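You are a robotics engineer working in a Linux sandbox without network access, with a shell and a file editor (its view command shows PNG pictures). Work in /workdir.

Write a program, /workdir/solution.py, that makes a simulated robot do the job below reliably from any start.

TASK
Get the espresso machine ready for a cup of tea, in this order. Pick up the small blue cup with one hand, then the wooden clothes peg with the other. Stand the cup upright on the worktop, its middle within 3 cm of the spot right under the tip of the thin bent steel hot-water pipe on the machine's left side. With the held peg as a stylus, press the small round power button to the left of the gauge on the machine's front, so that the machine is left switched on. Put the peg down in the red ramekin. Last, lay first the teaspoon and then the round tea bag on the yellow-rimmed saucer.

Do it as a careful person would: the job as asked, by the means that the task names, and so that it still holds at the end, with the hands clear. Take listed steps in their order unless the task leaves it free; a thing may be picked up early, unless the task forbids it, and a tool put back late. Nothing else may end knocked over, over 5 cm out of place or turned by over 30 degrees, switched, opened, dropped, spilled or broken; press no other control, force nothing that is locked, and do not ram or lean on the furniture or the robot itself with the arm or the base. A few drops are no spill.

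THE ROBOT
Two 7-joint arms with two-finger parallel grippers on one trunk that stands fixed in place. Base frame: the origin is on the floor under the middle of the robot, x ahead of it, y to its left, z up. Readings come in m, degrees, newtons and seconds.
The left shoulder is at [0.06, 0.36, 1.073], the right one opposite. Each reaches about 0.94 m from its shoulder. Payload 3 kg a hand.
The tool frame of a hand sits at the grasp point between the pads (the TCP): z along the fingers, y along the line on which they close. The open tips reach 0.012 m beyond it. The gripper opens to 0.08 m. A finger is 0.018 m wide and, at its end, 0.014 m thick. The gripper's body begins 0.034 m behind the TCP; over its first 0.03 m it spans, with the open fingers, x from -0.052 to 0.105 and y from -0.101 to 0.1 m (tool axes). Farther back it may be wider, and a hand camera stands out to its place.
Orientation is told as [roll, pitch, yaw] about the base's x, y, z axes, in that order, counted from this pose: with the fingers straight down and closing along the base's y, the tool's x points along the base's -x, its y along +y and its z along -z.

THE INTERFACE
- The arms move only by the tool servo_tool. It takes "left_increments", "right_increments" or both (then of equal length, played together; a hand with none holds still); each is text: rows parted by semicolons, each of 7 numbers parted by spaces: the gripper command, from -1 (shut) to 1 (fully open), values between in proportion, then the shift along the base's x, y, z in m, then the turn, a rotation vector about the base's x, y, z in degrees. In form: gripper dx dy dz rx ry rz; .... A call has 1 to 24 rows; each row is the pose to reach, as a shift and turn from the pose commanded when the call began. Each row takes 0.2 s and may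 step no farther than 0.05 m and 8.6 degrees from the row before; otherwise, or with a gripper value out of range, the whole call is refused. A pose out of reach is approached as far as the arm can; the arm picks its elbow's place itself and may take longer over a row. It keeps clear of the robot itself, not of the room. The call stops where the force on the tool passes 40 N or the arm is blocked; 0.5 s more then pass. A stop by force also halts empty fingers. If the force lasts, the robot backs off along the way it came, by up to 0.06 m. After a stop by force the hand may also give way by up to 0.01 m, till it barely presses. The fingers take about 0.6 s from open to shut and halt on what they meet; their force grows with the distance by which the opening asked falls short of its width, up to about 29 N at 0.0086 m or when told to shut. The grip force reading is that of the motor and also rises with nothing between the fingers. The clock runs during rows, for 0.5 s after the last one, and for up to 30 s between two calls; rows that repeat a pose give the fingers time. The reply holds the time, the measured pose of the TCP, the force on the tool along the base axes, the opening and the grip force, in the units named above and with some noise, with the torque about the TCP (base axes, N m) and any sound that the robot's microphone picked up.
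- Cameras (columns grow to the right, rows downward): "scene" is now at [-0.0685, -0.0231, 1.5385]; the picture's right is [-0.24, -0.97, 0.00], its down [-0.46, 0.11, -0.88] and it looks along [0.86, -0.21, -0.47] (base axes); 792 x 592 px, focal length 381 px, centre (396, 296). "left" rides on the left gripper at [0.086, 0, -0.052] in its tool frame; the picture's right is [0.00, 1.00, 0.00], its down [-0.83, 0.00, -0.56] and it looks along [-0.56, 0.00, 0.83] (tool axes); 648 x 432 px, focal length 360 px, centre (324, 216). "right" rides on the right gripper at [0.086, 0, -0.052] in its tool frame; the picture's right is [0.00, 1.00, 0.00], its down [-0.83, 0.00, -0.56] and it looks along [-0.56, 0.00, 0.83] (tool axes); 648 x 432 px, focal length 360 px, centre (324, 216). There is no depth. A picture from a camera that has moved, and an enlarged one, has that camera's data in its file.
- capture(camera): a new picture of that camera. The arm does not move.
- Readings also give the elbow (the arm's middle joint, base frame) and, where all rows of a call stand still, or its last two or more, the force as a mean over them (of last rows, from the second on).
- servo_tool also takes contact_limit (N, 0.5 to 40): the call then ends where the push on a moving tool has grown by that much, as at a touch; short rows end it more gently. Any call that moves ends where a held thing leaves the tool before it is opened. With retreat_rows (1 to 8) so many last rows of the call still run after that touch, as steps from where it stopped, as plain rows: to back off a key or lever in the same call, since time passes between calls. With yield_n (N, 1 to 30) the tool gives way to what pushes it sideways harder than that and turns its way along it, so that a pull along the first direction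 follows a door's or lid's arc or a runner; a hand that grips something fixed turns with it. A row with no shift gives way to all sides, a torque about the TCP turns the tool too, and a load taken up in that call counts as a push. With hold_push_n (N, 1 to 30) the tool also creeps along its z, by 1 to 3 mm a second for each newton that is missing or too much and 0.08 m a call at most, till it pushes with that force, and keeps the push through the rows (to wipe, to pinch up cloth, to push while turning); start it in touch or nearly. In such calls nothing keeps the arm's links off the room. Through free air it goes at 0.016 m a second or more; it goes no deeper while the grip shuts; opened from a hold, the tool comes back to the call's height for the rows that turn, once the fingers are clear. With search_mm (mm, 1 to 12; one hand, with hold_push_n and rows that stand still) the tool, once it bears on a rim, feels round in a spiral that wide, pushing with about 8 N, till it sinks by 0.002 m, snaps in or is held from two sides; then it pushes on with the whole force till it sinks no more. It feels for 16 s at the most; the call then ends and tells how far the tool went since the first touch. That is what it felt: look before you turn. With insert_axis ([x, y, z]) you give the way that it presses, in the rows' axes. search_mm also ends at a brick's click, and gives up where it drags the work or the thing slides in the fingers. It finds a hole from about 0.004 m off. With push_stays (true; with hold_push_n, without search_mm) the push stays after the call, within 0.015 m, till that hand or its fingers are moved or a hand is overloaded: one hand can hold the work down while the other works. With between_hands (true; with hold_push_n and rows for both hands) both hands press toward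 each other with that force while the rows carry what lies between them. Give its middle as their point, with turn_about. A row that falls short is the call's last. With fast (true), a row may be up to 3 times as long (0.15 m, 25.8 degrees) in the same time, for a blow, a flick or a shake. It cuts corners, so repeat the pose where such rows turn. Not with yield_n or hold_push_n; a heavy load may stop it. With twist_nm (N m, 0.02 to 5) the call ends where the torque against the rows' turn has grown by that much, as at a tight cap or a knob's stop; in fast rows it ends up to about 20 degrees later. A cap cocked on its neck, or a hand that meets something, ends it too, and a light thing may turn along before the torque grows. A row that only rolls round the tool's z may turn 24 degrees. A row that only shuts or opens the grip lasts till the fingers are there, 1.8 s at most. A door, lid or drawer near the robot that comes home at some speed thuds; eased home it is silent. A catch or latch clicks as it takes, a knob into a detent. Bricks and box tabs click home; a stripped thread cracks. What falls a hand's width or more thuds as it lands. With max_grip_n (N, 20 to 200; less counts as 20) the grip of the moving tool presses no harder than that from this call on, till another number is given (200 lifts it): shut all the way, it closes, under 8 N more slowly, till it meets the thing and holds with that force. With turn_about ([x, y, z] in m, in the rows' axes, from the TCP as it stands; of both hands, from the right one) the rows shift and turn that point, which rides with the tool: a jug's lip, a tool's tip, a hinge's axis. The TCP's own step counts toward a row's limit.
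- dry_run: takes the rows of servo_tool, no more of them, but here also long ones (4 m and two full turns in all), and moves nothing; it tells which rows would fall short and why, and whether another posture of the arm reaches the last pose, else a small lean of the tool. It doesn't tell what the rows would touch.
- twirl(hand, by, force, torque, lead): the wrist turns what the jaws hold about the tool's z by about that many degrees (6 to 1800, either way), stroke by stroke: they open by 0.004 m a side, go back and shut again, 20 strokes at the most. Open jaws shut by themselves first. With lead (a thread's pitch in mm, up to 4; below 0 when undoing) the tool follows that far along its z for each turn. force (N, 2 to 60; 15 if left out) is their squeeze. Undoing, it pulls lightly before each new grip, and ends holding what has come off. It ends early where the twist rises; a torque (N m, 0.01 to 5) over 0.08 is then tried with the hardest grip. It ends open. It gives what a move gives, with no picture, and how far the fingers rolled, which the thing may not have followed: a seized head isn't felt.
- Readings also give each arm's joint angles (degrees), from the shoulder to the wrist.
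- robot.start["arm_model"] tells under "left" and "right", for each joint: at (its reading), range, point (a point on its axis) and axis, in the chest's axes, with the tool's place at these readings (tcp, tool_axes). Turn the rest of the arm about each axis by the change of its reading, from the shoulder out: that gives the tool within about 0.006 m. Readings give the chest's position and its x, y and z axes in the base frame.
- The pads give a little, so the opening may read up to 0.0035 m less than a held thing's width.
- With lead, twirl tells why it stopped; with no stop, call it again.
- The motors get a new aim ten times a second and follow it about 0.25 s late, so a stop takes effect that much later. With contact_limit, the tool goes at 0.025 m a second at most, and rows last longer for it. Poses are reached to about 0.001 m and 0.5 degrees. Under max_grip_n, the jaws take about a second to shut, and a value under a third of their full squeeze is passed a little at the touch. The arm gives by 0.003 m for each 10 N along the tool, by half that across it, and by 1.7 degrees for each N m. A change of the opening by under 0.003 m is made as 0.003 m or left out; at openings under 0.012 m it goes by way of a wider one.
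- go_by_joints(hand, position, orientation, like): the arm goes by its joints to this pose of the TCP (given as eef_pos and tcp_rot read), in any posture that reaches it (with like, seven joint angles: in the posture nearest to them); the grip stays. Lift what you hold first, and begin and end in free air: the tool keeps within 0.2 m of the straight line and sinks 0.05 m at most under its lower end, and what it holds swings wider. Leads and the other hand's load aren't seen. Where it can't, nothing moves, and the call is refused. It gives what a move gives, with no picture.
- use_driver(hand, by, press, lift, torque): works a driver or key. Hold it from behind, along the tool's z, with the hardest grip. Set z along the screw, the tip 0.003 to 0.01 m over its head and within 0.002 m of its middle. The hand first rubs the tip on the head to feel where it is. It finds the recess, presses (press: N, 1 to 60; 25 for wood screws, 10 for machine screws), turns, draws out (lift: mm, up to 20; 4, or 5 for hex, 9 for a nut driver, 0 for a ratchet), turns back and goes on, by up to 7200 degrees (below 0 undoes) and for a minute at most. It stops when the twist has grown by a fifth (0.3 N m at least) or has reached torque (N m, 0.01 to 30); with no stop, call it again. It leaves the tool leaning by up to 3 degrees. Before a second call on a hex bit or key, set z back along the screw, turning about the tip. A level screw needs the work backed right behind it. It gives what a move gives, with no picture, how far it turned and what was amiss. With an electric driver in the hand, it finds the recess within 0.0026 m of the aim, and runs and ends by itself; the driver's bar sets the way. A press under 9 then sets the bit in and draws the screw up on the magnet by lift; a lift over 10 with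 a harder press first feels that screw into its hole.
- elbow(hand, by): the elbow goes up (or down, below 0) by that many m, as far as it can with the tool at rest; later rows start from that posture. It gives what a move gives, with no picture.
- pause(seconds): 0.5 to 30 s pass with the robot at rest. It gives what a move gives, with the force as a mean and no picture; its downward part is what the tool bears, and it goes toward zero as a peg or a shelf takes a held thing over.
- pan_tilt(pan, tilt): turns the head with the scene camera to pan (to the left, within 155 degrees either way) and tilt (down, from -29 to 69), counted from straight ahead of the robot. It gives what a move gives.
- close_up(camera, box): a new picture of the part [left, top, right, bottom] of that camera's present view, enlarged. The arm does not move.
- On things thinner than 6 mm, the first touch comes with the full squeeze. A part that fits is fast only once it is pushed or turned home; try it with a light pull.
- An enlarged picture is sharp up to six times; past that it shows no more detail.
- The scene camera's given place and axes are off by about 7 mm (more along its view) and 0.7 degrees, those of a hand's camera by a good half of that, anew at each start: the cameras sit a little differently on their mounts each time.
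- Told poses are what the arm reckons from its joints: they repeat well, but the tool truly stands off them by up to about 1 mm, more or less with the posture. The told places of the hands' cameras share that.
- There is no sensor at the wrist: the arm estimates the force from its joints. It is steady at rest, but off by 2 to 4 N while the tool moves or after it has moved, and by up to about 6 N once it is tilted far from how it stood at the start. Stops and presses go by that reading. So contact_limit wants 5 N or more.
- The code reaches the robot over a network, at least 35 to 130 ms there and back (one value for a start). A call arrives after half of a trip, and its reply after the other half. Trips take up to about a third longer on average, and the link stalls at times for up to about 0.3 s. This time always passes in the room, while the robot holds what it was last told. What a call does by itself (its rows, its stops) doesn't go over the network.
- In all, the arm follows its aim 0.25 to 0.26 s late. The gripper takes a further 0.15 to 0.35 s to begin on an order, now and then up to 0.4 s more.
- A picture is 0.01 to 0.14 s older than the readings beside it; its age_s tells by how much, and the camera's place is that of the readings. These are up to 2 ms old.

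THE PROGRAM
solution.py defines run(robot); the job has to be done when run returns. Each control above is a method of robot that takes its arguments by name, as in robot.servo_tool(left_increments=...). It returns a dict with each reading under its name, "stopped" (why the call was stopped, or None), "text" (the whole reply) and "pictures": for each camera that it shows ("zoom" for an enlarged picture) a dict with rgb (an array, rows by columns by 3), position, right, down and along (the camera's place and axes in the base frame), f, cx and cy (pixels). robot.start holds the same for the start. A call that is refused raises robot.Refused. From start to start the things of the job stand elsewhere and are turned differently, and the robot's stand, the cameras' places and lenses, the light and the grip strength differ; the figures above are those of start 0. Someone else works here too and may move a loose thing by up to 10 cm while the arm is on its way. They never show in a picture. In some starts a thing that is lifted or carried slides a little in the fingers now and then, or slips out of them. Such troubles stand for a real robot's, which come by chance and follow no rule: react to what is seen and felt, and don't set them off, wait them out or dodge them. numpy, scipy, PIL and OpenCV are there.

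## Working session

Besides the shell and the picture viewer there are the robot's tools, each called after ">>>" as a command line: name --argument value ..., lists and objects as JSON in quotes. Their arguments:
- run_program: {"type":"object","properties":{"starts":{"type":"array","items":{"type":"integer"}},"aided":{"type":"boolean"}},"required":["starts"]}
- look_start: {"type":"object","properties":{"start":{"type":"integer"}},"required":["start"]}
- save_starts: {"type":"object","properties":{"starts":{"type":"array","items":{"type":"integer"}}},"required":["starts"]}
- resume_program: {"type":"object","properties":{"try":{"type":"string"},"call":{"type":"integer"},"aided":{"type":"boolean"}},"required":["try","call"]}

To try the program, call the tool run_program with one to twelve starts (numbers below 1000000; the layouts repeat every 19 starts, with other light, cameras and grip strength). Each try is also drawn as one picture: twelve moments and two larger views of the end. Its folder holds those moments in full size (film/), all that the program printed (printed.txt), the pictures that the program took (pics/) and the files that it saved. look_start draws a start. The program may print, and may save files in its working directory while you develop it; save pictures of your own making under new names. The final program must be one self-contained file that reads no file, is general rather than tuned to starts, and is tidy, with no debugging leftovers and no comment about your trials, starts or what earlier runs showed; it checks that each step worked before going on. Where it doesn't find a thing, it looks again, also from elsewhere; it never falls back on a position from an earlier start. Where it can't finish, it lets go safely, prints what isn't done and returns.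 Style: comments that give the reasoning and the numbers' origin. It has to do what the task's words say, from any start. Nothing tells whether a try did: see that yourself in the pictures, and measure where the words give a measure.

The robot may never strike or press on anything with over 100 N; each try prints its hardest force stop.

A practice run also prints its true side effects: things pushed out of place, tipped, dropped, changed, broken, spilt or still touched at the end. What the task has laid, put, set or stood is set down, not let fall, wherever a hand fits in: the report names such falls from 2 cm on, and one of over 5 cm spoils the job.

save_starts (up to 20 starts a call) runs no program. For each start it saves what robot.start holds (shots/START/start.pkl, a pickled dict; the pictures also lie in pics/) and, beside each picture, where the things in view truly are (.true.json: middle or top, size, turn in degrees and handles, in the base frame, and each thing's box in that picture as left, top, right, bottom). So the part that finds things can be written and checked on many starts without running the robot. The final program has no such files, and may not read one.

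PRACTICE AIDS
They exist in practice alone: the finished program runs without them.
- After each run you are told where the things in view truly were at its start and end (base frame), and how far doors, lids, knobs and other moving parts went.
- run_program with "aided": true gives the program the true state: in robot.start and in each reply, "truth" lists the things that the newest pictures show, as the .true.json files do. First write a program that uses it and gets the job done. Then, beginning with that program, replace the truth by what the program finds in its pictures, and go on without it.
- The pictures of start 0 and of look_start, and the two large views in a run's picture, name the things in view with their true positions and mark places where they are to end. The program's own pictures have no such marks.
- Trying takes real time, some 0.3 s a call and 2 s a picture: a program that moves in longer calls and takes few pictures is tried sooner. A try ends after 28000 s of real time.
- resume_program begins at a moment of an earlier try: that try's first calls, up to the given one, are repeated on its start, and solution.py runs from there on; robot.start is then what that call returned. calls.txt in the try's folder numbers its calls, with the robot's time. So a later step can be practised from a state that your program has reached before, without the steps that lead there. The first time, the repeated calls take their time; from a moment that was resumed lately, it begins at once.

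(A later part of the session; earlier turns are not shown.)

```bash
cd /workdir; for r in 013_start61 016_start1 016_start2 016_start6; do echo "## $r"; grep -n -E "plan right (take the cup|make room|put the cup)|took cup|cup slipped|DROP cup|cup was dropped" runs/$r/log.txt | cut -c1-190; done; echo; grep -h "plan right take the cup" runs/013_*/log.txt runs/015*/log.txt | cut -c27-95; sed -n 1,40p runs/016_start6/calls.txt | tr '\n' ';'
```

```text
## 013_start61
11:  plan right take the cup [-0.213  0.384  0.05  -0.313  0.796  0.391  0.007  0.358] gap 0.0101 q [   5.   28.   15.  107. -118.   35.  -50.] 1.9s
14:  took cup 0.0592
17:  plan right make room [ 0.816 -0.156  0.96   1.266 -0.029 -0.023] gap 0.0392 q [-2. 34. 14. 92. 85. 41. 61.] 0.5s
19:Setback: the cup slipped out of the fingers.
23:  plan right take the cup [-0.113  0.365  0.052 -0.606  0.419  0.716  0.006  0.375] gap 0.0102 q [   9.   27.   10.  106. -123.   28.  -47.] 1.9s
26:  took cup 0.0592
28:  plan right make room [ 0.805 -0.152  0.966  1.449  0.011 -0.004] gap 0.0454 q [-18.  42.  31.  85.  56.  51.  72.] 0.5s
30:Setback: the cup slipped out of the fingers.
34:  plan right take the cup [-1.431  0.844  0.052  0.905  0.639  0.354  0.008  0.873] gap 0.0131 q [ 55.  61. -48.  62.  -7.  82. 105.] 1.9s
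37:  took cup 0.0589
39:  plan right make room [ 0.833 -0.182  0.96   2.667  0.019 -0.02 ] gap 0.0396 q [  35.   50.  -47.   75.   87.   74. -100.] 0.5s
44:  plan right put the cup down [0.392 0.008 0.839] gap 0.0085 q [ 43.  58. -25.  67.  47.  12. -26.] 0.7s
## 016_start1
11:  plan right take the cup [-0.222  0.562  0.051 -0.338  0.652  0.201  0.005  0.444] gap 0.0132 q [  34.   19.   -7.  119. -114.   39.  -40.] 1.1s
14:  took cup 0.0591
17:  plan right make room [ 0.737 -0.089  0.96   1.445 -0.017 -0.025] gap 0.0400 q [ 22.  27. -10. 104.  97.  55.  54.] 0.4s
18:   TRUE DROP cup [ 0.719 -0.105  0.965]
19:Setback: the cup was dropped.
23:  plan right take the cup [ 1.299  0.666  0.05  -0.245  0.744 -0.002  0.001  0.354] gap 0.0132 q [ 33.  32. -27. 106. 101.  68.  51.] 1.3s
26:  took cup 0.0587
32:  plan right put the cup down [-0.001  0.     0.871] gap 0.0108 q [  46.   44.  -17.   83. -101.   26.  -53.] 0.6s
35:Setback: the cup slipped out of the fingers.
39:  plan right take the cup [ 1.451  0.646  0.052 -0.449  0.113  0.066  0.001  0.209] gap 0.0132 q [ 21.  31. -16. 103.  89.  71.  51.] 1.2s
43:  took cup 0.0582
44:  plan right put the cup down [0.002 0.002 0.766] gap 0.0125 q [ 48.  44. -20.  83. -99.  25. -53.] 0.6s
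## 016_start2
11:  plan right take the cup [-0.335  0.691  0.044 -0.272  0.698 -0.019  0.001  0.552] gap 0.0132 q [ 48.  33.  -5. 101. -91.  55. -51.] 1.1s
14:  took cup 0.0584
17:  plan right make room [ 0.689 -0.08   0.955  0.392 -0.006  0.05 ] gap 0.0337 q [  42.   20.  -18.  114. -130.   23.  -34.] 0.4s
18:   TRUE DROP cup [ 0.697 -0.047  0.959]
19:Setback: the cup was dropped.
23:  plan right take the cup [-0.172  0.829  0.047 -0.477  0.396 -0.174  0.     0.695] gap 0.0132 q [  35.   26.   -3.  111. -114.   44.  -40.] 1.2s
26:  took cup 0.0584
28:  plan right make room [ 0.737 -0.095  0.961  0.156  0.028 -0.037] gap 0.0388 q [  29.   23.   -6.  109. -135.   32.  -29.] 0.4s
30:Setback: the cup slipped out of the fingers.
34:  plan right take the cup [-0.257  0.952  0.051 -0.484  0.3   -0.103  0.     0.758] gap 0.0132 q [  24.   27.    7.  111. -116.   50.  -42.] 1.1s
37:  took cup 0.0592
39:  plan right make room [ 0.659 -0.067  0.958  0.316 -0.002 -0.019] gap 0.0341 q [  20.   14.   10.  123. -136.   40.  -31.] 0.4s
44:  plan right put the cup down [0.02  0.    0.377] gap 0.0188 q [  27.   49.   15.   76. -116.   43.  -58.] 0.6s
## 016_start6
11:  plan right take the cup [-0.495  0.686  0.052 -0.309  0.425  0.236  0.001  0.808] gap 0.0132 q [ 42.  32. -18. 102. -91.  45. -50.] 1.2s
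14:  took cup 0.0584
17:  plan right make room [ 0.735 -0.063  0.961  1.893  0.025 -0.028] gap 0.0406 q [17. 32. -6. 96. 88. 63. 59.] 0.4s
19:Setback: the cup slipped out of the fingers.
23:  plan right take the cup [-0.422  0.677  0.051 -0.203  0.     0.246  0.001  0.661] gap 0.0132 q [ 38.  30. -12. 105. -98.  44. -48.] 1.1s
26:  took cup 0.0592
28:  plan right make room [ 0.801 -0.068  0.965  1.411 -0.002  0.027] gap 0.0442 q [ 25.  34.  -9.  91. 104.  39.  60.] 0.4s
30:   TRUE DROP cup [ 0.733 -0.084  0.962]
31:Setback: the cup was dropped.
35:  plan right take the cup [-0.566  0.491  0.044 -0.206  0.34   0.314  0.005  0.717] gap 0.0106 q [ 66.  39. -42. 103. -68.  38. -57.] 1.2s
38:  took cup 0.0588
40:  plan right make room [ 0.784 -0.066  0.961  1.572  0.006  0.003] gap 0.0407 q [ 53.  41. -45.  96. 116.  54.  66.] 0.4s
42:Setback: the cup slipped out of the fingers.
46:  plan right take the cup [-0.711  0.504  0.051 -0.089  0.408  0.329  0.006  0.197] gap 0.0132 q [ 61.  34. -31. 103. -68.  52. -55.] 1.4s
49:  took cup 0.0592
51:  plan right make room [ 0.793 -0.055  0.963  1.691  0.041  0.033] gap 0.0425 q [ 47.  39. -37.  92. 109.  47.  71.] 0.4s
56:  plan right put the cup down [0.293 0.008 0.564] gap 0.0144 q [ 43.  59. -26.  60. -86.   2. -69.] 0.6s

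[-0.028  0.328  0.051 -1.     0.867 -0.131  0.008  0.426] gap 0.0097 
[-0.309  0.528  0.047 -0.591  0.532  0.156  0.004  0.703] gap 0.0132 
[-0.447  0.742  0.045 -0.768  0.12  -0.065  0.003  0.108] gap 0.0132 
[-0.08   0.635  0.047 -0.436  0.698  0.232  0.002  0.218] gap 0.0132 
[-0.213  0.384  0.05  -0.313  0.796  0.391  0.007  0.358] gap 0.0101 
[-0.113  0.365  0.052 -0.606  0.419  0.716  0.006  0.375] gap 0.0102 
[-1.431  0.844  0.052  0.905  0.639  0.354  0.008  0.873] gap 0.0131 
[-0.229  0.646  0.05   0.103  0.73   0.466  0.008  0.787] gap 0.0131 
[-0.403  0.525  0.048 -0.265  0.48   0.278  0.002  0.854] gap 0.0123 
[-0.614  0.598  0.051 -0.996  0.151  0.227  0.002  0.334] gap 0.0132 
[ 0.026  0.564  0.048 -1.     0.726  0.34   0.002  0.646] gap 0.0132 
[-0.054  0.61   0.052 -0.425  0.014  0.348  0.003  0.628] gap 0.0132 
[-0.185  0.639  0.052 -0.182  1.     0.275  0.001  0.123] gap 0.0132 
[-1.029  0.622  0.052 -0.981  0.718 -0.028  0.007  0.799] gap 0.0098 
[-0.16   0.614  0.052 -0.746  0.646  0.138  0.008  0.177] gap 0.0126 
[-0.223  0.603  0.052 -0.249  0.927  0.204  0.003  0.517] gap 0.0132 
[-0.6    0.753  0.052 -0.752  0.586  0.162  0.003  0.33 ] gap 0.0132 
[-0.478  0.462  0.052 -0.037  0.915  0.044  0.008  0.22 ] gap 0.0088 
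[-0.371  0.561  0.05  -0.294  0.949  0.114  0.005  0.422] gap 0.0132 
1 1.9 s go_by_joints;2 4.4 s go_by_joints;3 6.5 s go_by_joints;4 6.6 s capture;5 9.8 s go_by_joints;6 12.3 s go_by_joints;7 12.4 s capture;8 18.2 s go_by_joints;9 21.0 s go_by_joints;10 21.1 s capture;11 22.2 s servo_tool;12 26.0 s servo_tool;13 27.8 s servo_tool;14 28.8 s servo_tool;15 32.8 s go_by_joints;16 35.1 s servo_tool;17 36.5 s servo_tool;18 38.6 s go_by_joints;19 38.6 s capture;20 42.3 s go_by_joints;21 42.4 s capture;22 43.5 s servo_tool;23 47.3 s servo_tool;24 49.1 s servo_tool;25 50.1 s servo_tool;26 53.9 s go_by_joints;27 56.3 s servo_tool;28 57.7 s servo_tool;29 60.5 s go_by_joints;30 60.6 s capture;31 64.1 s go_by_joints;32 64.2 s capture;33 65.3 s servo_tool;34 69.2 s servo_tool;35 71.0 s servo_tool;36 72.0 s servo_tool;37 76.2 s go_by_joints;38 78.4 s servo_tool;39 79.8 s servo_tool;40 81.9 s go_by_joints;
```

```bash
cd /workdir; sed -n '/DROP spoon/,/DROP tea/p' runs/016_start3/log.txt | cut -c1-200; echo; sed -n '/STEP put_peg_away/,/DROP spoon/p' runs/016_start6/log.txt | cut -c1-200
```

```text
   TRUE DROP spoon [ 0.657 -0.161  1.006]
Setback: the spoon slipped out of the fingers.
 snap 15 call 94 t 177.4 right ['locate', 'take']
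   TRUE moved spoon [ 0.826 -0.178  0.927] [0.661, -0.161, 0.941] 6
   resting spoon 0.61 [0.022 0.016 0.013]
   glance ('spoon',) sau 0.94 1mm | cup 0.38 - | cup* 0.38 - | spo* 0.61 2mm 177d | tea 1.00 0mm 15.7s
  plan right take the spoon [ 0.008 -0.144  0.005 -0.011  0.802  0.002  2.742 -0.916] gap 0.0198 q [  35.   19.  -17.  117.    5.   37. -171.] 1.2s
 snap 16 call 98 t 199.9 right ['approach', 'take']
   resting spoon 0.54 [0.024 0.017 0.013]
   glance ('spoon',) sau 0.96 2mm | spo 0.54 2mm 180d | tea 1.00 0mm 0.4s
  took spoon 0.0053
  plan right put the spoon down [ 2.711 -0.29 ] gap 0.0424 q [  33.   19.  -14.  113.    1.   44. -137.] 0.5s
 snap 17 call 105 t 211.3 right ['approach', 'bring']
   TRUE hold off spoon tool mm [-1.6 -0.9 -4.7] 4 open 0.0053
   glance ('saucer',) sau 0.95 2mm | tea 1.00 0mm 0.1s
 snap 18 call 110 t 219.0 right ['rests', 'deliver']
   glance ('saucer',) sau 0.97 2mm | tea 0.92 1mm 0.1s
   resting spoon 0.59 [0.017 0.012 0.013]
STEP <lambda> True 219.0
  plan right take the tea bag [-0.912  0.098  0.016  2.038 -2.025  0.026] gap 0.0276 q [ 62.  25. -35. 111.  12.  47.  74.] 1.4s
 snap 19 call 116 t 230.9 right ['approach', 'take']
   glance ('tea bag',) sau 0.80 2mm | tea 1.00 1mm 0.1s
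  took tea bag 0.003
  plan right put the tea bag down [ 1.918 -1.954  0.026] gap 0.0179 q [ 61.  22. -49. 118.  29.  47. -74.] 0.6s
   TRUE DROP tea bag [ 0.627 -0.096  1.001]

STEP put_peg_away True 189.1
  plan right take the spoon [ 0.     0.005 -0.135 -0.003  0.334  0.005  0.794  1.   ] gap 0.0109 q [18. 50. -7. 62. -2. 72. 27.] 1.2s
 snap 18 call 104 t 196.4 right ['approach', 'take']
   glance ('spoon',) spo 1.00 2mm -1d 0.1s
Setback: the fingers missed the spoon.
 snap 19 call 114 t 213.1 right ['locate', 'take']
   resting spoon 0.46 None
   glance ('spoon',) sau 1.00 2mm | cup* 0.31 - | spo* 0.46 1mm 2d | tea 1.00 2mm 16.2s
  plan right take the spoon [ 0.003  0.042 -0.141 -0.     0.384  0.003  0.695  0.12 ] gap 0.0097 q [ 22.  49. -13.  65.   2.  68.  26.] 1.3s
 snap 20 call 117 t 235.0 right ['approach', 'take']
   resting spoon 0.53 None
   glance ('spoon',) spo 0.53 1mm 1d 0.6s
  took spoon 0.0048
  plan right put the spoon down [0.772 0.435] gap 0.0434 q [ 26.  14.  -6. 121.  -7.  40. -19.] 0.6s
   TRUE DROP spoon [ 0.635 -0.171  1.008]
STEP put_peg_away True 501.6
 snap 40 call 227 t 501.6 right ['cup_stands', 'place_cup']
   glance ('cup',) sau 0.55 - | sau* 0.55 - | ram 0.83 0mm 0.1s
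 snap 41 call 229 t 505.5 right ['locate', 'cup_stands']
   glance ('cup',) sau 0.37 - | sau* 0.37 - | ram 0.65 2mm | cup* 0.95 1mm 0.1s
STEP place_cup True 505.5
STEP let_go True 509.7
All done.
```

```bash
cd /workdir && wc -l src/*.py && cat src/p0*.py src/p1*.py
```

```text
   69 src/p0_head.py
  251 src/p1_geometry.py
  112 src/p2_picture.py
  242 src/p3_find.py
  116 src/p4_arm.py
  196 src/p5_plan.py
  317 src/p6_room.py
  168 src/p7_hands.py
  175 src/p8_eyes.py
  218 src/p9_job.py
 1864 total
"""Get the espresso machine ready for a cup of tea.

The right hand takes the cup, the spoon and the tea bag, the left hand the peg. Everything is
found with the hand cameras, and looked at again from close by just before it is touched. The
things stand at the end of the arms' reach, in a corner beside a tall cabinet, so every grasp,
view and way is searched for with a model of the arms and of what was seen.

Lengths are in m and angles in rad. A pose is a place and a matrix whose columns are its axes.
"""
from collections import namedtuple
from functools import partial

import cv2
import numpy as np
from scipy import ndimage, optimize
from scipy.sparse.csgraph import dijkstra
from scipy.spatial import cKDTree
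from scipy.spatial.transform import Rotation

# Heights, sizes and shapes, as measured in pictures of the kitchen and the things. Where they
# stand is not assumed: that is found anew each time.
WORKTOP = 0.92
WALL_UNITS = 1.62                     # underside of the cupboards over the worktop
CUP_RADIUS, CUP_HEIGHT, CUP_HANDLE = 0.029, 0.058, 0.064   # the handle's end, from the axis
RAMEKIN_RADIUS, RAMEKIN_HEIGHT = 0.042, 0.045
RAMEKIN_FLOOR, RAMEKIN_FLOOR_RADIUS = 0.006, 0.031
SAUCER_RADIUS, SAUCER_HEIGHT = 0.07, 0.019
SAUCER_FLOOR, SAUCER_FLOOR_RADIUS = 0.006, 0.04
HOB_HEIGHT = 0.008
HEIGHTS = {"hob": HOB_HEIGHT, "saucer": SAUCER_HEIGHT, "ramekin": RAMEKIN_HEIGHT}
PROFILES = {                          # the hollow things' heights at these radii
    "saucer": ([SAUCER_FLOOR_RADIUS, SAUCER_RADIUS], [SAUCER_FLOOR, SAUCER_HEIGHT - 0.002]),
    "ramekin": ([RAMEKIN_FLOOR_RADIUS, 0.036, RAMEKIN_RADIUS], [RAMEKIN_FLOOR, RAMEKIN_HEIGHT, RAMEKIN_HEIGHT]),
}
PEG_HALF, PEG_RADIUS = 0.051, 0.0065
SPOON_HALF = 0.07
BAG_RADIUS = 0.023

# The machine's frame: the origin lies midway between the faces of its two buttons, x runs to the
# right along its front, y into it and z up.
PANEL_HEIGHT = WORKTOP + 0.283
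BUTTON = np.array([-0.045, 0.0, 0.0])
GAUGE = np.array([0.0, 0.002, 0.005])
LAMP = np.array([-0.045, 0.005, 0.02])
PIPE_TIP = np.array([-0.135, 0.042, -0.16])
MACHINE_PARTS = {                     # boxes as x, y and z ranges
    "panel": [(-0.08, 0.08, 0.005, 0.25, -0.045, 0.045)],
    "machine": [(-0.082, 0.082, 0.003, 0.3, -0.3, -0.239),       # drip tray
                (-0.082, 0.082, 0.12, 0.3, -0.3, 0.0),           # column
                (-0.05, 0.05, 0.015, 0.12, -0.138, -0.04),       # brew group
                (-0.016, 0.03, -0.078, 0.02, -0.13, -0.066),     # its handle and lever
                (-0.107, -0.07, 0.065, 0.103, -0.018, 0.018),    # dial
                (-0.141, -0.129, 0.036, 0.048, -0.165, -0.093),  # pipe
                (-0.135, -0.07, 0.036, 0.05, -0.103, -0.043)],
}

# Tool frame: the hand camera's place and axes as specified, and the corners of the open fingers'
# pads as measured. The mount's error is specified as about 4 mm, most along the view, and 0.4 degrees.
CAMERA_AT = np.array([0.086, 0.0, -0.052])
CAMERA_AXES = np.array([[0.0, -0.827, -0.562], [1.0, 0.0, 0.0], [0.0, -0.562, 0.827]])
PAD_CORNERS = np.array([[0.009, -0.0495, -0.0042], [0.009, 0.0495, -0.0042]])
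MOUNT_ERROR = np.array([0.0022, 0.0022, 0.005, 0.005, 0.005, 0.005])     # shift and turn
FULL_OPENING = 0.08


class Setback(Exception):
    """Something went wrong that another try may mend."""


# ---------------------------------------------------------------- geometry

UP = np.array([0.0, 0.0, 1.0])
HOME = np.diag([-1.0, 1.0, -1.0])    # tool axes at roll = pitch = yaw = 0


def column(values):
    """Adds an axis, so that a stack of numbers scales a stack of vectors."""
    return np.asarray(values)[..., None]


def sign(values):
    """Like np.sign, but never 0."""
    return np.where(values < 0, -1.0, 1.0)


def unit(v):
    return v / np.linalg.norm(v, axis=-1, keepdims=True)


def heading(angle):
    """Level unit vector(s) at this angle (rad) from the base's x."""
    angle = np.asarray(angle, float)
    return np.stack([np.cos(angle), np.sin(angle), 0 * angle], -1)


def bearing(v):
    return np.arctan2(v[..., 1], v[..., 0])


def ring(radius, z, count):
    return radius * heading(evenly(count)) + z * UP


def evenly(count, whole=2 * np.pi):
    return np.arange(count) * whole / count


def grid(*ranges):
    """All combinations of values from the ranges, as rows."""
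    return np.stack(np.meshgrid(*ranges, indexing="ij"), -1).reshape(-1, len(ranges))


def wrap(angle):
    return (angle + np.pi) % (2 * np.pi) - np.pi


def turn(axis, angle):
    """Rotation matrices about unit axes; both may be stacks."""
    return Rotation.from_rotvec(np.asarray(axis, float) * np.asarray(angle)[..., None]).as_matrix()


def apply(R, v):
    return np.einsum("...ij,...j->...i", R, v)


def inverse(R):
    return np.swapaxes(R, -1, -2)


def tool_axes(z, y):
    """Tool orientation with the fingers along z that close as nearly along y as can be."""
    z, y = np.broadcast_arrays(unit(z), y)
    x = unit(np.cross(y, z))
    return np.stack([x, np.cross(z, x), z], -1)


def placed(pose, points):
    """Points given in a frame (origin, axes), or in a stack of frames, in the frame's parent."""
    origin, axes = pose
    return origin[..., None, :] + points @ inverse(axes)


def only(poses):
    """The pose in a stack of one."""
    return poses[0][0], poses[1][0]


def stack_of(pose):
    return pose[0][None], pose[1][None]


def compose(outer, inner):
    return outer[0] + apply(outer[1], inner[0]), outer[1] @ inner[1]


def undo(pose):
    return -apply(inverse(pose[1]), pose[0]), inverse(pose[1])


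def level_pose(place, yaw, rise=0.0):
    """The frame at place whose x points toward yaw and rises by that angle; its y stays level."""
    ahead, c, s = heading(yaw), column(np.cos(rise)), column(np.sin(rise))
    return np.asarray(place, float), np.stack([c * ahead + s * UP, heading(yaw + np.pi / 2), c * UP - s * ahead], -1)


def spread(a, b):
    """The level distance between places."""
    return np.hypot(a[..., 0] - b[..., 0], a[..., 1] - b[..., 1])


def between(start, end, step=0.025):
    """Poses along the straight way from start to end (stacks alike), the last one included.
    A turn counts by what it moves the wrist, 0.2 m behind the fingers."""
    spin = Rotation.from_matrix(end[1] @ inverse(start[1])).as_rotvec()
    length = max(np.linalg.norm(end[0] - start[0], axis=-1).max(), 0.2 * np.linalg.norm(spin, axis=-1).max())
    count = int(length / step) + 1
    return [(start[0] + (end[0] - start[0]) * k / count, turn(spin, k / count) @ start[1])
            for k in range(1, count + 1)]


def balls(*rows):
    """Spheres as rows of x, y, z, radius, from (centre, radius) pairs."""
    return np.array([[*centre, radius] for centre, radius in rows], float).reshape(-1, 4)


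def block(centre, half, yaw=0.0, round_by=0.0):
    """An upright box, widened all round by round_by; with no width it is a cylinder."""
    return [*centre, *half, yaw, round_by]


def post(place, radius, top):
    """A cylinder that reaches down into the worktop."""
    return block([place[0], place[1], top - 0.5], [0, 0, 0.5], 0.0, radius)


def distance(blocks, points):
    """Distance of each point to the nearest block, below 0 inside."""
    x, y, z = np.moveaxis(points.astype(np.float32), -1, 0)
    nearest = np.full(x.shape, 9.0, np.float32)
    for cx, cy, cz, hx, hy, hz, yaw, round_by in np.asarray(blocks, np.float32).reshape(-1, 8):
        c, s = np.cos(yaw), np.sin(yaw)
        u = np.abs(c * (x - cx) + s * (y - cy)) - hx
        v = np.abs(c * (y - cy) - s * (x - cx)) - hy
        nearest = np.minimum(nearest, corner(corner(u, v) - round_by, np.abs(z - cz) - hz))
    return nearest


def corner(a, b):
    """Signed distance to the quadrant a, b <= 0."""
    return np.sqrt(np.maximum(a, 0) ** 2 + np.maximum(b, 0) ** 2) + np.minimum(np.maximum(a, b), 0)


class Chain:
    """Kinematics and outline of one arm, from the robot's own arm model. Works on stacks of postures."""

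    def __init__(self, start, side):
        model = start["arm_model"][side]
        chest = np.array(start["chest position"])
        self.rest = np.radians(model["at"])
        # Narrower than the joints' ranges: the elbow stays up, is stretched at 27 degrees, and the
        # hand doesn't fold back on the arm.
        low, high = np.array(model["range"]).T
        self.low = np.radians(np.maximum(low, [-120, -88, -360, 27, -360, -360, -360]))
        self.high = np.radians(np.minimum(high, [120, 88, 360, 156, 360, 160, 360]))
        self.points = np.array(model["point"]) + chest
        self.axes = unit(np.array(model["axis"]))
        self.tcp = np.array(model["tcp"]) + chest
        self.tool = Rotation.from_matrix(np.array(model["tool_axes"]).T).as_matrix()
        self.shoulder = self.points[0]
        self.mirror = 1.0 if side == "right" else -1.0
        self.cross = np.array([np.cross(np.eye(3), axis) for axis in self.axes])
        self.shells = self._shells()

    def _shells(self):
        """Spheres round each link, by the joint that turns it, measured in pictures of the arm.
        Those of the links are 0.01 m too large, since the arm may settle a few degrees off a posture."""
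        shoulder, elbow, wrist, flange = self.points[[0, 3, 4, 6]]
        _, _, upper, hinge, fore, inward, z = self.axes * self.mirror
        offset = flange - 0.107 * z - wrist
        links = {
            2: balls(*[(shoulder + upper * d, 0.075) for d in (0.08, 0.16, 0.24)],
                     *[(elbow + hinge * d, 0.075) for d in (-0.05, 0.05)]),
            4: balls(*[(wrist - fore * back + inward * out, r) for back, out, r in (
                (0.31, 0, 0.072), (0.25, 0, 0.07), (0.2, 0.025, 0.066), (0.15, 0.065, 0.053),
                (0.1, 0.085, 0.05), (0.05, 0.088, 0.054), (0, 0.08, 0.066))]),
            5: balls((wrist + inward * 0.01, 0.067), (wrist + offset / 2, 0.06),
                     *[(wrist + offset + z * d, 0.058) for d in (-0.04, 0.0, 0.04)]),
        }
        hand = balls(
            *[((x, y, -0.045), 0.013) for x in (-0.01, 0.01) for y in np.linspace(-0.09, 0.09, 8)],
            *[((0, y, z), 0.026) for z in (-0.063, -0.093) for y in np.linspace(-0.08, 0.08, 5)],
            ((-0.04, 0, -0.055), 0.02), ((-0.04, 0, -0.072), 0.02),             # box on the back
            ((0.09, 0, -0.066), 0.024), ((0.055, 0, -0.085), 0.014),            # camera and stalk
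            ((0, 0, -0.135), 0.05), ((0, 0.07 * self.mirror, -0.118), 0.022),   # flange and cable
            *[((0, -y * self.mirror, -0.128), 0.027) for y in (0.05, 0.076)])   # guiding grip
        hand[:, :3] = self.tcp + hand[:, :3] @ self.tool.T
        return {**links, 6: hand}

    def frames(self, q):
        """How each link has turned and shifted from the rest posture."""
        R, t, frames = np.eye(3), np.zeros(3), []
        for j in range(7):
            a, K = (q[..., j] - self.rest[j])[..., None, None], self.cross[j]
            T = np.eye(3) + np.sin(a) * K + (1 - np.cos(a)) * (K @ K)
            t = t + apply(R, self.points[j] - T @ self.points[j])
            R = R @ T
            frames.append((R, t))
        return frames

    def pose(self, q):
        R, t = self.frames(q)[-1]
        return R @ self.tcp + t, R @ self.tool

    def solve(self, p, R, q, rounds):
        """Least joint motion from q toward the poses, as the robot's own servo picks it.
        Returns the postures and their miss in m, with 1 rad counted as 0.3 m. The steps are
        damped and kept under 0.4 rad, so that they stay sound near a stretched arm."""
        for done in range(rounds + 1):
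            frames = self.frames(q)
            at = frames[-1][0] @ self.tcp + frames[-1][1]
            rest = Rotation.from_matrix(R @ inverse(frames[-1][0] @ self.tool)).as_rotvec()
            miss = np.concatenate([p - at, 0.3 * rest], -1)
            if done == rounds:
                return q, np.linalg.norm(miss, axis=-1)
            axes = np.stack([T @ a for (T, _), a in zip(frames, self.axes)], 1)
            arms = at[:, None] - np.stack([T @ c + t for (T, t), c in zip(frames, self.points)], 1)
            Jt = np.concatenate([np.cross(axes, arms), 0.3 * axes], -1)
            step = (Jt @ np.linalg.solve(inverse(Jt) @ Jt + 2e-5 * np.eye(6), miss[..., None]))[..., 0]
            step /= np.maximum(1, np.abs(step).max(-1, keepdims=True) / 0.4)
            q = np.clip(q + step, self.low, self.high)

    def freedom(self, q):
        """Angle left to the nearest joint limit."""
        return np.minimum(q - self.low, self.high - q).min(-1)

    def outline(self, q, extra):
        """Centres and radii of the arm's spheres; the extra ones (tool frame) come last."""
        frames = self.frames(q)
        parts = [(j, shell[:, :3]) for j, shell in self.shells.items()]
        parts.append((6, self.tcp + extra[..., :3] @ self.tool.T))
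        centres = [c @ inverse(frames[j][0]) + frames[j][1][:, None] for j, c in parts]
        radii = [s[:, 3] for s in (*self.shells.values(), extra.reshape(-1, *extra.shape[-2:])[0])]
        return np.concatenate(centres, 1), np.concatenate(radii)

    def guesses(self, p, rng):
        """Random postures, elbow up, that point the arm toward the places p."""
        n = len(p)
        q = rng.uniform(self.low, self.high, (n, 7))
        q[:, 1:4] = rng.uniform([-0.5, -1.6, 0.8], [0.8, 1.6, 2.0], (n, 3))
        q[:, 0] = self.mirror * bearing(p - self.shoulder) - 0.6 * q[:, 2]
        q[:, 5] = rng.uniform(0, 1.6, n)
        return q


def fingers(opening):
    """Spheres round the fingers, which are 0.018 m wide and 0.014 m thick at their ends, in the
    tool frame. The two at the tips come last."""
    shut = balls(*[((0, side * out, z), r)
                   for out, z, r in ((0.017, -0.022, 0.012), (0.007, 0.002, 0.0115)) for side in (-1, 1)])
    return shut + column(column(opening)) / 2 * np.sign(shut) * [0, 1, 0, 0]
```

```bash
cd /workdir && cat src/p4*.py src/p5*.py
```

```text
# ---------------------------------------------------------------- the arms

# Spheres round each thing that is carried, in its own frame: x runs toward the cup's handle, the
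# peg's head and the spoon's bowl; the origin is on the peg's axis and under the other things.
SHAPES = {
    "cup": balls(*[((*0.016 * heading(a)[:2], z), 0.015) for a in evenly(6) for z in (0.015, 0.043)],
                 ((0.04, 0, 0.033), 0.014), ((CUP_HANDLE - 0.011, 0, 0.035), 0.012)),
    "peg": balls(*[((x, 0, 0), 0.008) for x in np.linspace(-0.044, 0.044, 8)]),
    "spoon": balls(*[((x, 0, 0.007), 0.007) for x in np.linspace(-0.064, 0.064, 9)],
                   ((0.047, 0.008, 0.007), 0.007), ((0.047, -0.008, 0.007), 0.007)),
    "tea bag": balls(*[((*0.011 * heading(a)[:2], 0.008), 0.008) for a in evenly(6)]),
}
UNDERSIDE = {"cup": 0.0, "peg": PEG_RADIUS, "spoon": 0.0, "tea bag": 0.0}      # below the origin
# The flat things' lower outlines, as places along them and heights there, and where they balance.
KEELS = {
    "peg": (np.linspace(-0.048, 0.048, 17), -PEG_RADIUS, 0.0),
    "spoon": (np.linspace(-0.07, 0.07, 15), np.array([0, 2, 3, 5, 6, 8, 8, 9, 9, 10, 5, 1, 0, 2, 8]) / 1000, 0.01),
    "tea bag": (np.linspace(-0.02, 0.02, 5), np.array([3, 0, 0, 0, 3]) / 1000, 0.0),
}
# The openings that tell that a thing is between the shut fingers. A spoon on its edge leaves 0.001 m.
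HELD = {"cup": (0.045, 0.064), "peg": (0.005, 0.018), "spoon": (0.0007, 0.016), "tea bag": (0.0007, 0.03)}
# The openings that set it free. The folded tea bag springs back to as much as 0.049 m.
FREED = {"cup": FULL_OPENING, "peg": 0.03, "spoon": 0.022, "tea bag": 0.056}


def loaded(opening, name, hold):
    """Spheres round the fingers and round a thing that has the pose hold in the tool frame."""
    shape = SHAPES[name]
    centres = placed(hold, shape[:, :3])
    load = np.concatenate([centres, np.broadcast_to(shape[:, 3:], (*centres.shape[:-1], 1))], -1)
    own = fingers(opening)
    return np.concatenate([np.broadcast_to(own, (*load.shape[:-2], 4, 4)), load], -2)


class Rig:
    """The robot and its newest readings."""

    def __init__(self, robot):
        self.robot, self.readings = robot, robot.start

    def call(self, control, **arguments):
        try:
            reply = getattr(self.robot, control)(**arguments)
        except self.robot.Refused as refusal:
            raise Setback(f"{control} was refused: {refusal}") from refusal
        if "left_eef_pos" in reply:
            self.readings = reply
        return reply


class Arm:
    """One arm: its moves, its gripper and what that holds."""

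    def __init__(self, rig, side):
        self.rig, self.side = rig, side
        self.chain = Chain(rig.readings, side)
        self.mount = np.zeros(6)
        self.asked = FULL_OPENING
        self.load = self.hold = None

    @property
    def q(self):
        return np.radians(self.rig.readings[self.side + "_joint angles"])

    @property
    def opening(self):
        return self.rig.readings[self.side + "_opening"]

    @property
    def pose(self):
        readings = self.rig.readings
        axes = Rotation.from_euler("xyz", readings[self.side + "_tcp_rot"], degrees=True).as_matrix()
        return np.array(readings[self.side + "_eef_pos"]), axes @ HOME

    def holds(self):
        low, high = HELD[self.load]
        return low < self.opening < high

    def extra(self):
        """Spheres round the fingers and their load, in the tool frame."""
        return loaded(self.opening, self.load, self.hold) if self.load else fingers(self.opening)

    def spheres(self, q=None):
        return self.chain.outline(np.atleast_2d(self.q if q is None else q), self.extra())

    def servo(self, steps, **options):
        """Plays rows of (shift, turn in degrees); returns why they were stopped, or None."""
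        grip = 2 * self.asked / FULL_OPENING - 1
        rows = "; ".join(" ".join(f"{v:.5f}" for v in (grip, *step)) for step in steps)
        return self.rig.call("servo_tool", **{self.side + "_increments": rows}, **options)["stopped"]

    def line(self, pose, step=0.025, **options):
        """Goes straight to a pose by at most step and 5 degrees in each row of 0.2 s; a call takes 24."""
        p, R = self.pose
        whole = np.r_[pose[0] - p, Rotation.from_matrix(pose[1] @ R.T).as_rotvec(degrees=True)]
        count = min(24, int(max(np.linalg.norm(whole[:3]) / step, np.linalg.norm(whole[3:]) / 5)) + 1)
        return self.servo(np.arange(1, count + 1)[:, None] / count * whole, **options)

    def hop(self, q):
        """Goes to a posture along a straight line in the joint angles. Where go_by_joints refuses
        that, the servo leads the tool along the same way."""
        places, axes = self.chain.pose(np.linspace(self.q, q, 25))
        angles = Rotation.from_matrix(axes[-1] @ HOME).as_euler("xyz", degrees=True)
        try:
            return self.rig.call("go_by_joints", hand=self.side, position=places[-1].tolist(),
                                 orientation=angles.tolist(), like=np.degrees(q).tolist())["stopped"]
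        except Setback:
            p, R = self.pose
            return self.servo(np.c_[places - p, Rotation.from_matrix(axes @ R.T).as_rotvec(degrees=True)][1:])

    def grip(self, opening):
        """Sets the opening and waits: the fingers begin up to 0.75 s late and take up to 0.6 s,
        which four rows and the call's own last 0.5 s cover."""
        if abs(opening - self.asked) > 0.001:
            self.asked = opening
            self.servo(np.zeros((4, 6)))
# ---------------------------------------------------------------- planning

# A straight-line motion, told backward: the pose at which the work is done, then the poses on the
# way out. extra: spheres in the tool frame. The last `free` of them may touch the obstacles named
# in `near`; the rest of the arm may come close to those. The one named `gone` is in the hand by then.
Leg = namedtuple("Leg", "poses extra near free gone opening hold", defaults=((), 0, None, None, None))
Plan = namedtuple("Plan", "poses postures leg choice")

LEVERS = np.array([0.7, 0.7, 0.45, 0.55, 0.25, 0.25, 0.13])   # m that the arm sweeps per rad of a joint
LEAST_GAP = 0.003                   # poses are reached to about 1 mm, and things are seen to about 2


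class Space:
    """What one arm has to keep clear of: named lists of blocks, and the other arm's spheres."""

    def __init__(self, chain, blocks, spheres=None):
        self.chain, self.blocks, self.spheres = chain, blocks, spheres
        self.apart = 0.015      # extra between the arms, or the robot's own guard would bend their way

    def gap(self, q, extra, near=(), free=0, gone=None):
        """The least distance to anything, for each posture."""
        centres, radii = self.chain.outline(q, extra)
        hard = [b for name, blocks in self.blocks.items() if name not in (*near, gone) for b in blocks]
        gap = (distance(hard, centres) - radii).min(1)
        if near:
            # The places of these are known best, so a gap to them counts double.
            soft, kept = [b for name in near for b in self.blocks.get(name, [])], len(radii) - free
            gap = np.minimum(gap, 2 * (distance(soft, centres[:, :kept]) - radii[:kept]).min(1))
        if self.spheres is not None:
            gap = np.minimum(gap, self.gap_to_other(centres, radii))
        own = np.linalg.norm(centres[:, -1] - self.chain.shoulder, axis=-1) - 0.25     # a hand's length
        return np.minimum(gap, own)

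    def gap_of_points(self, points):
        blocks = [b for each in self.blocks.values() for b in each]
        return np.minimum(distance(blocks, points).min(1), self.gap_to_other(points, -self.apart))

    def gap_to_other(self, centres, radii):
        """Spheres of about one size share a tree; gaps wider than a link are of no interest."""
        others, sizes = self.spheres[0].reshape(-1, 3), np.resize(self.spheres[1], self.spheres[0].shape[:2]).ravel()
        gaps = np.full(centres.shape[:2], 9.0)
        for size in np.unique(np.ceil(sizes / 0.015)):
            group = np.ceil(sizes / 0.015) == size
            found = cKDTree(others[group]).query(centres, distance_upper_bound=0.22)[0]
            gaps = np.minimum(gaps, found - sizes[group].max())
        return (gaps - radii).min(1) - self.apart

    def follow(self, q, leg):
        """Follows a leg from the postures q at its first pose. Returns the postures at its poses,
        and on the whole way the least gap, the least joint freedom and the greatest miss."""
        postures, gap, freedom, miss = [q], self.gap(q, *leg[1:5]), self.chain.freedom(q), 0
        for start, end in zip(leg.poses, leg.poses[1:]):
            for pose in between(start, end):
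                q, off = self.chain.solve(*pose, q, 3)
                gap = np.minimum(gap, self.gap(q, *leg[1:5]))
                freedom, miss = np.minimum(freedom, self.chain.freedom(q)), np.maximum(miss, off)
            postures.append(q)
        return np.stack(postures, 1), gap, freedom, miss


def subset(leg, rows):
    """The chosen candidates of a leg."""
    extra = leg.extra[rows] if leg.extra.ndim == 3 else leg.extra
    hold = leg.hold and (leg.hold[0][rows], leg.hold[1][rows])
    opening = leg.opening[rows] if np.ndim(leg.opening) else leg.opening
    return leg._replace(poses=[(p[rows], R[rows]) for p, R in leg.poses], extra=extra, hold=hold, opening=opening)


def dislike(margin, scale):
    """1 at no margin, fading over scale; below that it grows steadily."""
    return np.exp(-np.maximum(margin, 0) / scale) + np.maximum(-margin, 0) / scale


def search(space, now, propose, bounds, rng, least=LEAST_GAP, crowd=1500):
    """Evolves a crowd of choices and postures toward the roomiest, cheapest motion.
    bounds has a list of ranges for each leg, and propose(*choices) gives a (leg, cost) for each.
    The first leg is to be done now, from the posture now; the others only have to be possible
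    afterward. Returns a Plan, or None.
    Costs only rank motions that all fit. They are scaled so that a grip, a gap or a joint's freedom
    at the end of what is still good costs about 1, and a pose out of reach more than all of them."""
    chain, (low, high) = space.chain, np.concatenate(bounds).T
    owner = np.repeat(range(len(bounds)), [len(b) for b in bounds])
    choice, seeds, best = rng.uniform(low, high, (crowd, len(low))), None, None
    scatters = [0.2, 0.12, 0.08, 0.05, 0.03, 0.02]      # shares of the ranges, once something fits
    for generation in range(16):
        offers = propose(*choice.T)
        if seeds is None:
            seeds = np.array([chain.guesses(leg.poses[0][0], rng) for leg, _ in offers])
            seeds[0, ::5] = now
        burdens, good = np.zeros((len(offers), len(choice))), np.ones(len(choice), bool)
        for k, (leg, cost) in enumerate(offers):
            seeds[k], off = chain.solve(*leg.poses[0], seeds[k], 16)
            rows = np.flatnonzero(off < 0.002)
            burdens[k], fits = 12 + 100 * off, np.zeros(len(choice), bool)
            if len(rows):
                postures, gap, freedom, miss = space.follow(seeds[k, rows], subset(leg, rows))
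                miss = np.maximum(miss, off[rows])
                fits[rows] = (gap > least) & (freedom > np.radians(2)) & (miss < 0.0007)
                burdens[k, rows] = (2 * dislike(gap - least, 0.008) + dislike(freedom, np.radians(6))
                                    + 300 * miss + ~fits[rows])
                if k == 0:
                    burdens[0, rows] += 0.2 * np.linalg.norm((postures[:, -1] - now) * LEVERS, axis=1)
                    ways = dict(zip(rows, postures))
            # Until something fits, what fits counts for more than what is liked.
            burdens[k] += cost * (1 if best or generation < 4 else 0.2)
            good &= fits
        total = burdens.sum(0)
        if good.any():
            i = np.flatnonzero(good)[total[good].argmin()]
            leg = subset(offers[0][0], i)
            best = Plan(leg.poses, ways[i], leg, choice[i].copy())
        scatter = scatters.pop(0) if best else 0.2 * 0.5 ** (generation % 3)
        if not scatters:
            break
        # The best 40 stay. Their children vary them, take a leg over from another that does that
        # leg well, or draw a choice or a posture anew.
        parents = np.resize(np.argsort(total - 100 * good)[:40], crowd // 3)
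        child = (np.arange(len(parents)) >= 40)[:, None]
        donors = np.array([np.where(child[:, 0] & (rng.random(len(parents)) < 0.3),
                                    rng.choice(np.argsort(burden)[:60], len(parents)), parents) for burden in burdens])
        shape = (len(parents), len(low))
        choice = choice[donors[owner].T, np.arange(len(low))]
        choice = np.clip(choice + child * scatter * (high - low) * rng.normal(size=shape) / 2, low, high)
        choice = np.where(child & (rng.random(shape) < scatter / 2), rng.uniform(low, high, shape), choice)
        seeds = np.array([np.where(child & (rng.random((len(parents), 1)) < scatter),
                                   chain.guesses(leg.poses[0][0][rows], rng),
                                   q[rows] + child * 2 * scatter * rng.normal(size=(len(parents), 7)))
                          for q, rows, (leg, _) in zip(seeds, donors, offers)])
    return best


def route(space, start, goal, extra, risk, rng):
    """The cheapest way from start to goal through a web of random postures, which grows till there
    is one. risk(q) prices carrying the load there. Returns the postures after start, or None.
    A way keeps 0.01 m clear, or as much as its ends do, and pays for gaps of less than about 0.03 m."""
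    chain = space.chain
    least = min(0.01, *(space.gap(np.array([start, goal]), extra) - 0.002))

    def price(a, b, step):
        """Each link costs a little extra, for the stop at its end."""
        length = np.linalg.norm((b - a) * LEVERS, axis=1)
        counts = (length / step).astype(int) + 2
        way = np.repeat(np.arange(len(a)), counts)
        q = a[way] + np.concatenate([np.linspace(0, 1, n) for n in counts])[:, None] * (b - a)[way]
        gap = space.gap(q, extra)
        toll = np.where(gap < least, np.inf, 1 + 25 * dislike(gap, 0.01) + risk(q))
        return np.bincount(way, toll) * (length + 0.01) / counts + 0.15, gap.min()

    nodes = np.array([start, goal])
    direct, gap = price(nodes[:1], nodes[1:], 0.008)
    if gap > 0.03 and not risk(nodes).any():
        return [goal]
    costs = np.full((600, 600), np.inf)       # room for 70 new postures in each of 8 rounds
    costs[0, 1] = direct[0]
    for reach in (1, 1.5, 1, 2.5, 1.5, 2.5, 1, 2.5):
        # New postures lie about the straight way, its ends and the web, mostly higher and farther
        # back, or on ways where some joints go before the others.
        new = np.r_[np.linspace(start, goal, 80), nodes[rng.integers(2, size=60)], rng.choice(nodes, 100),
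                    start + (goal - start) * np.clip(rng.uniform(-0.3, 1.3, (60, 7)), 0, 1)]
        p, R = chain.pose(new)
        size = reach * rng.random((300, 1))
        p = p + size * rng.normal([-0.05, 0, 0.04], 0.06, (300, 3))
        R = turn(size * rng.normal(0, 0.2, (300, 3)), 1.0) @ R
        new = rng.permutation(chain.solve(p, R, new + size * rng.normal(0, 0.2, (300, 7)), 5)[0])
        new = new[(space.gap(new, extra) > 0.012) & (chain.freedom(new) > np.radians(5))][:70]
        if len(new) > 5:
            nodes = np.r_[nodes, new]
            near = cKDTree(nodes * LEVERS).query(new * LEVERS, 6)[1]
            links = {tuple(sorted((i, j))) for i, *others in near for j in (0, 1, *others)}
            i, j = np.array(sorted(links)).T
            costs[i, j] = price(nodes[i], nodes[j], 0.03)[0]
        while True:
            # The links were tried coarsely; those of the best way are tried again finely.
            length, before = dijkstra(costs[:len(nodes), :len(nodes)], False, 0, True)
            if np.isinf(length[1]):
                break
            way = [1]
            while way[0]:
                way.insert(0, before[way[0]])
            i, j = np.sort([way[:-1], way[1:]], 0)
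            costs[i, j] = price(nodes[i], nodes[j], 0.008)[0]
            if np.isfinite(costs[i, j]).all():
                return list(nodes[way[1:]])
    return None


def hops(chain, start, goal):
    """Cuts a way into hops that go_by_joints takes as they are: it wants the tool within 0.2 m of
    the straight line and at most 0.05 m under its lower end. Half of that is used here."""
    p = chain.pose(start + np.linspace(0, 1, 9)[:, None] * (goal - start))[0]
    stray = np.linalg.norm(p - np.linspace(p[0], p[-1], 9), axis=1).max()
    sag = min(p[0, 2], p[-1, 2]) - p[:, 2].min()
    if stray < 0.08 and sag < 0.025 and np.abs(goal - start).max() < np.radians(100):
        return [goal]
    middle = (start + goal) / 2
    return hops(chain, start, middle) + hops(chain, middle, goal)
```

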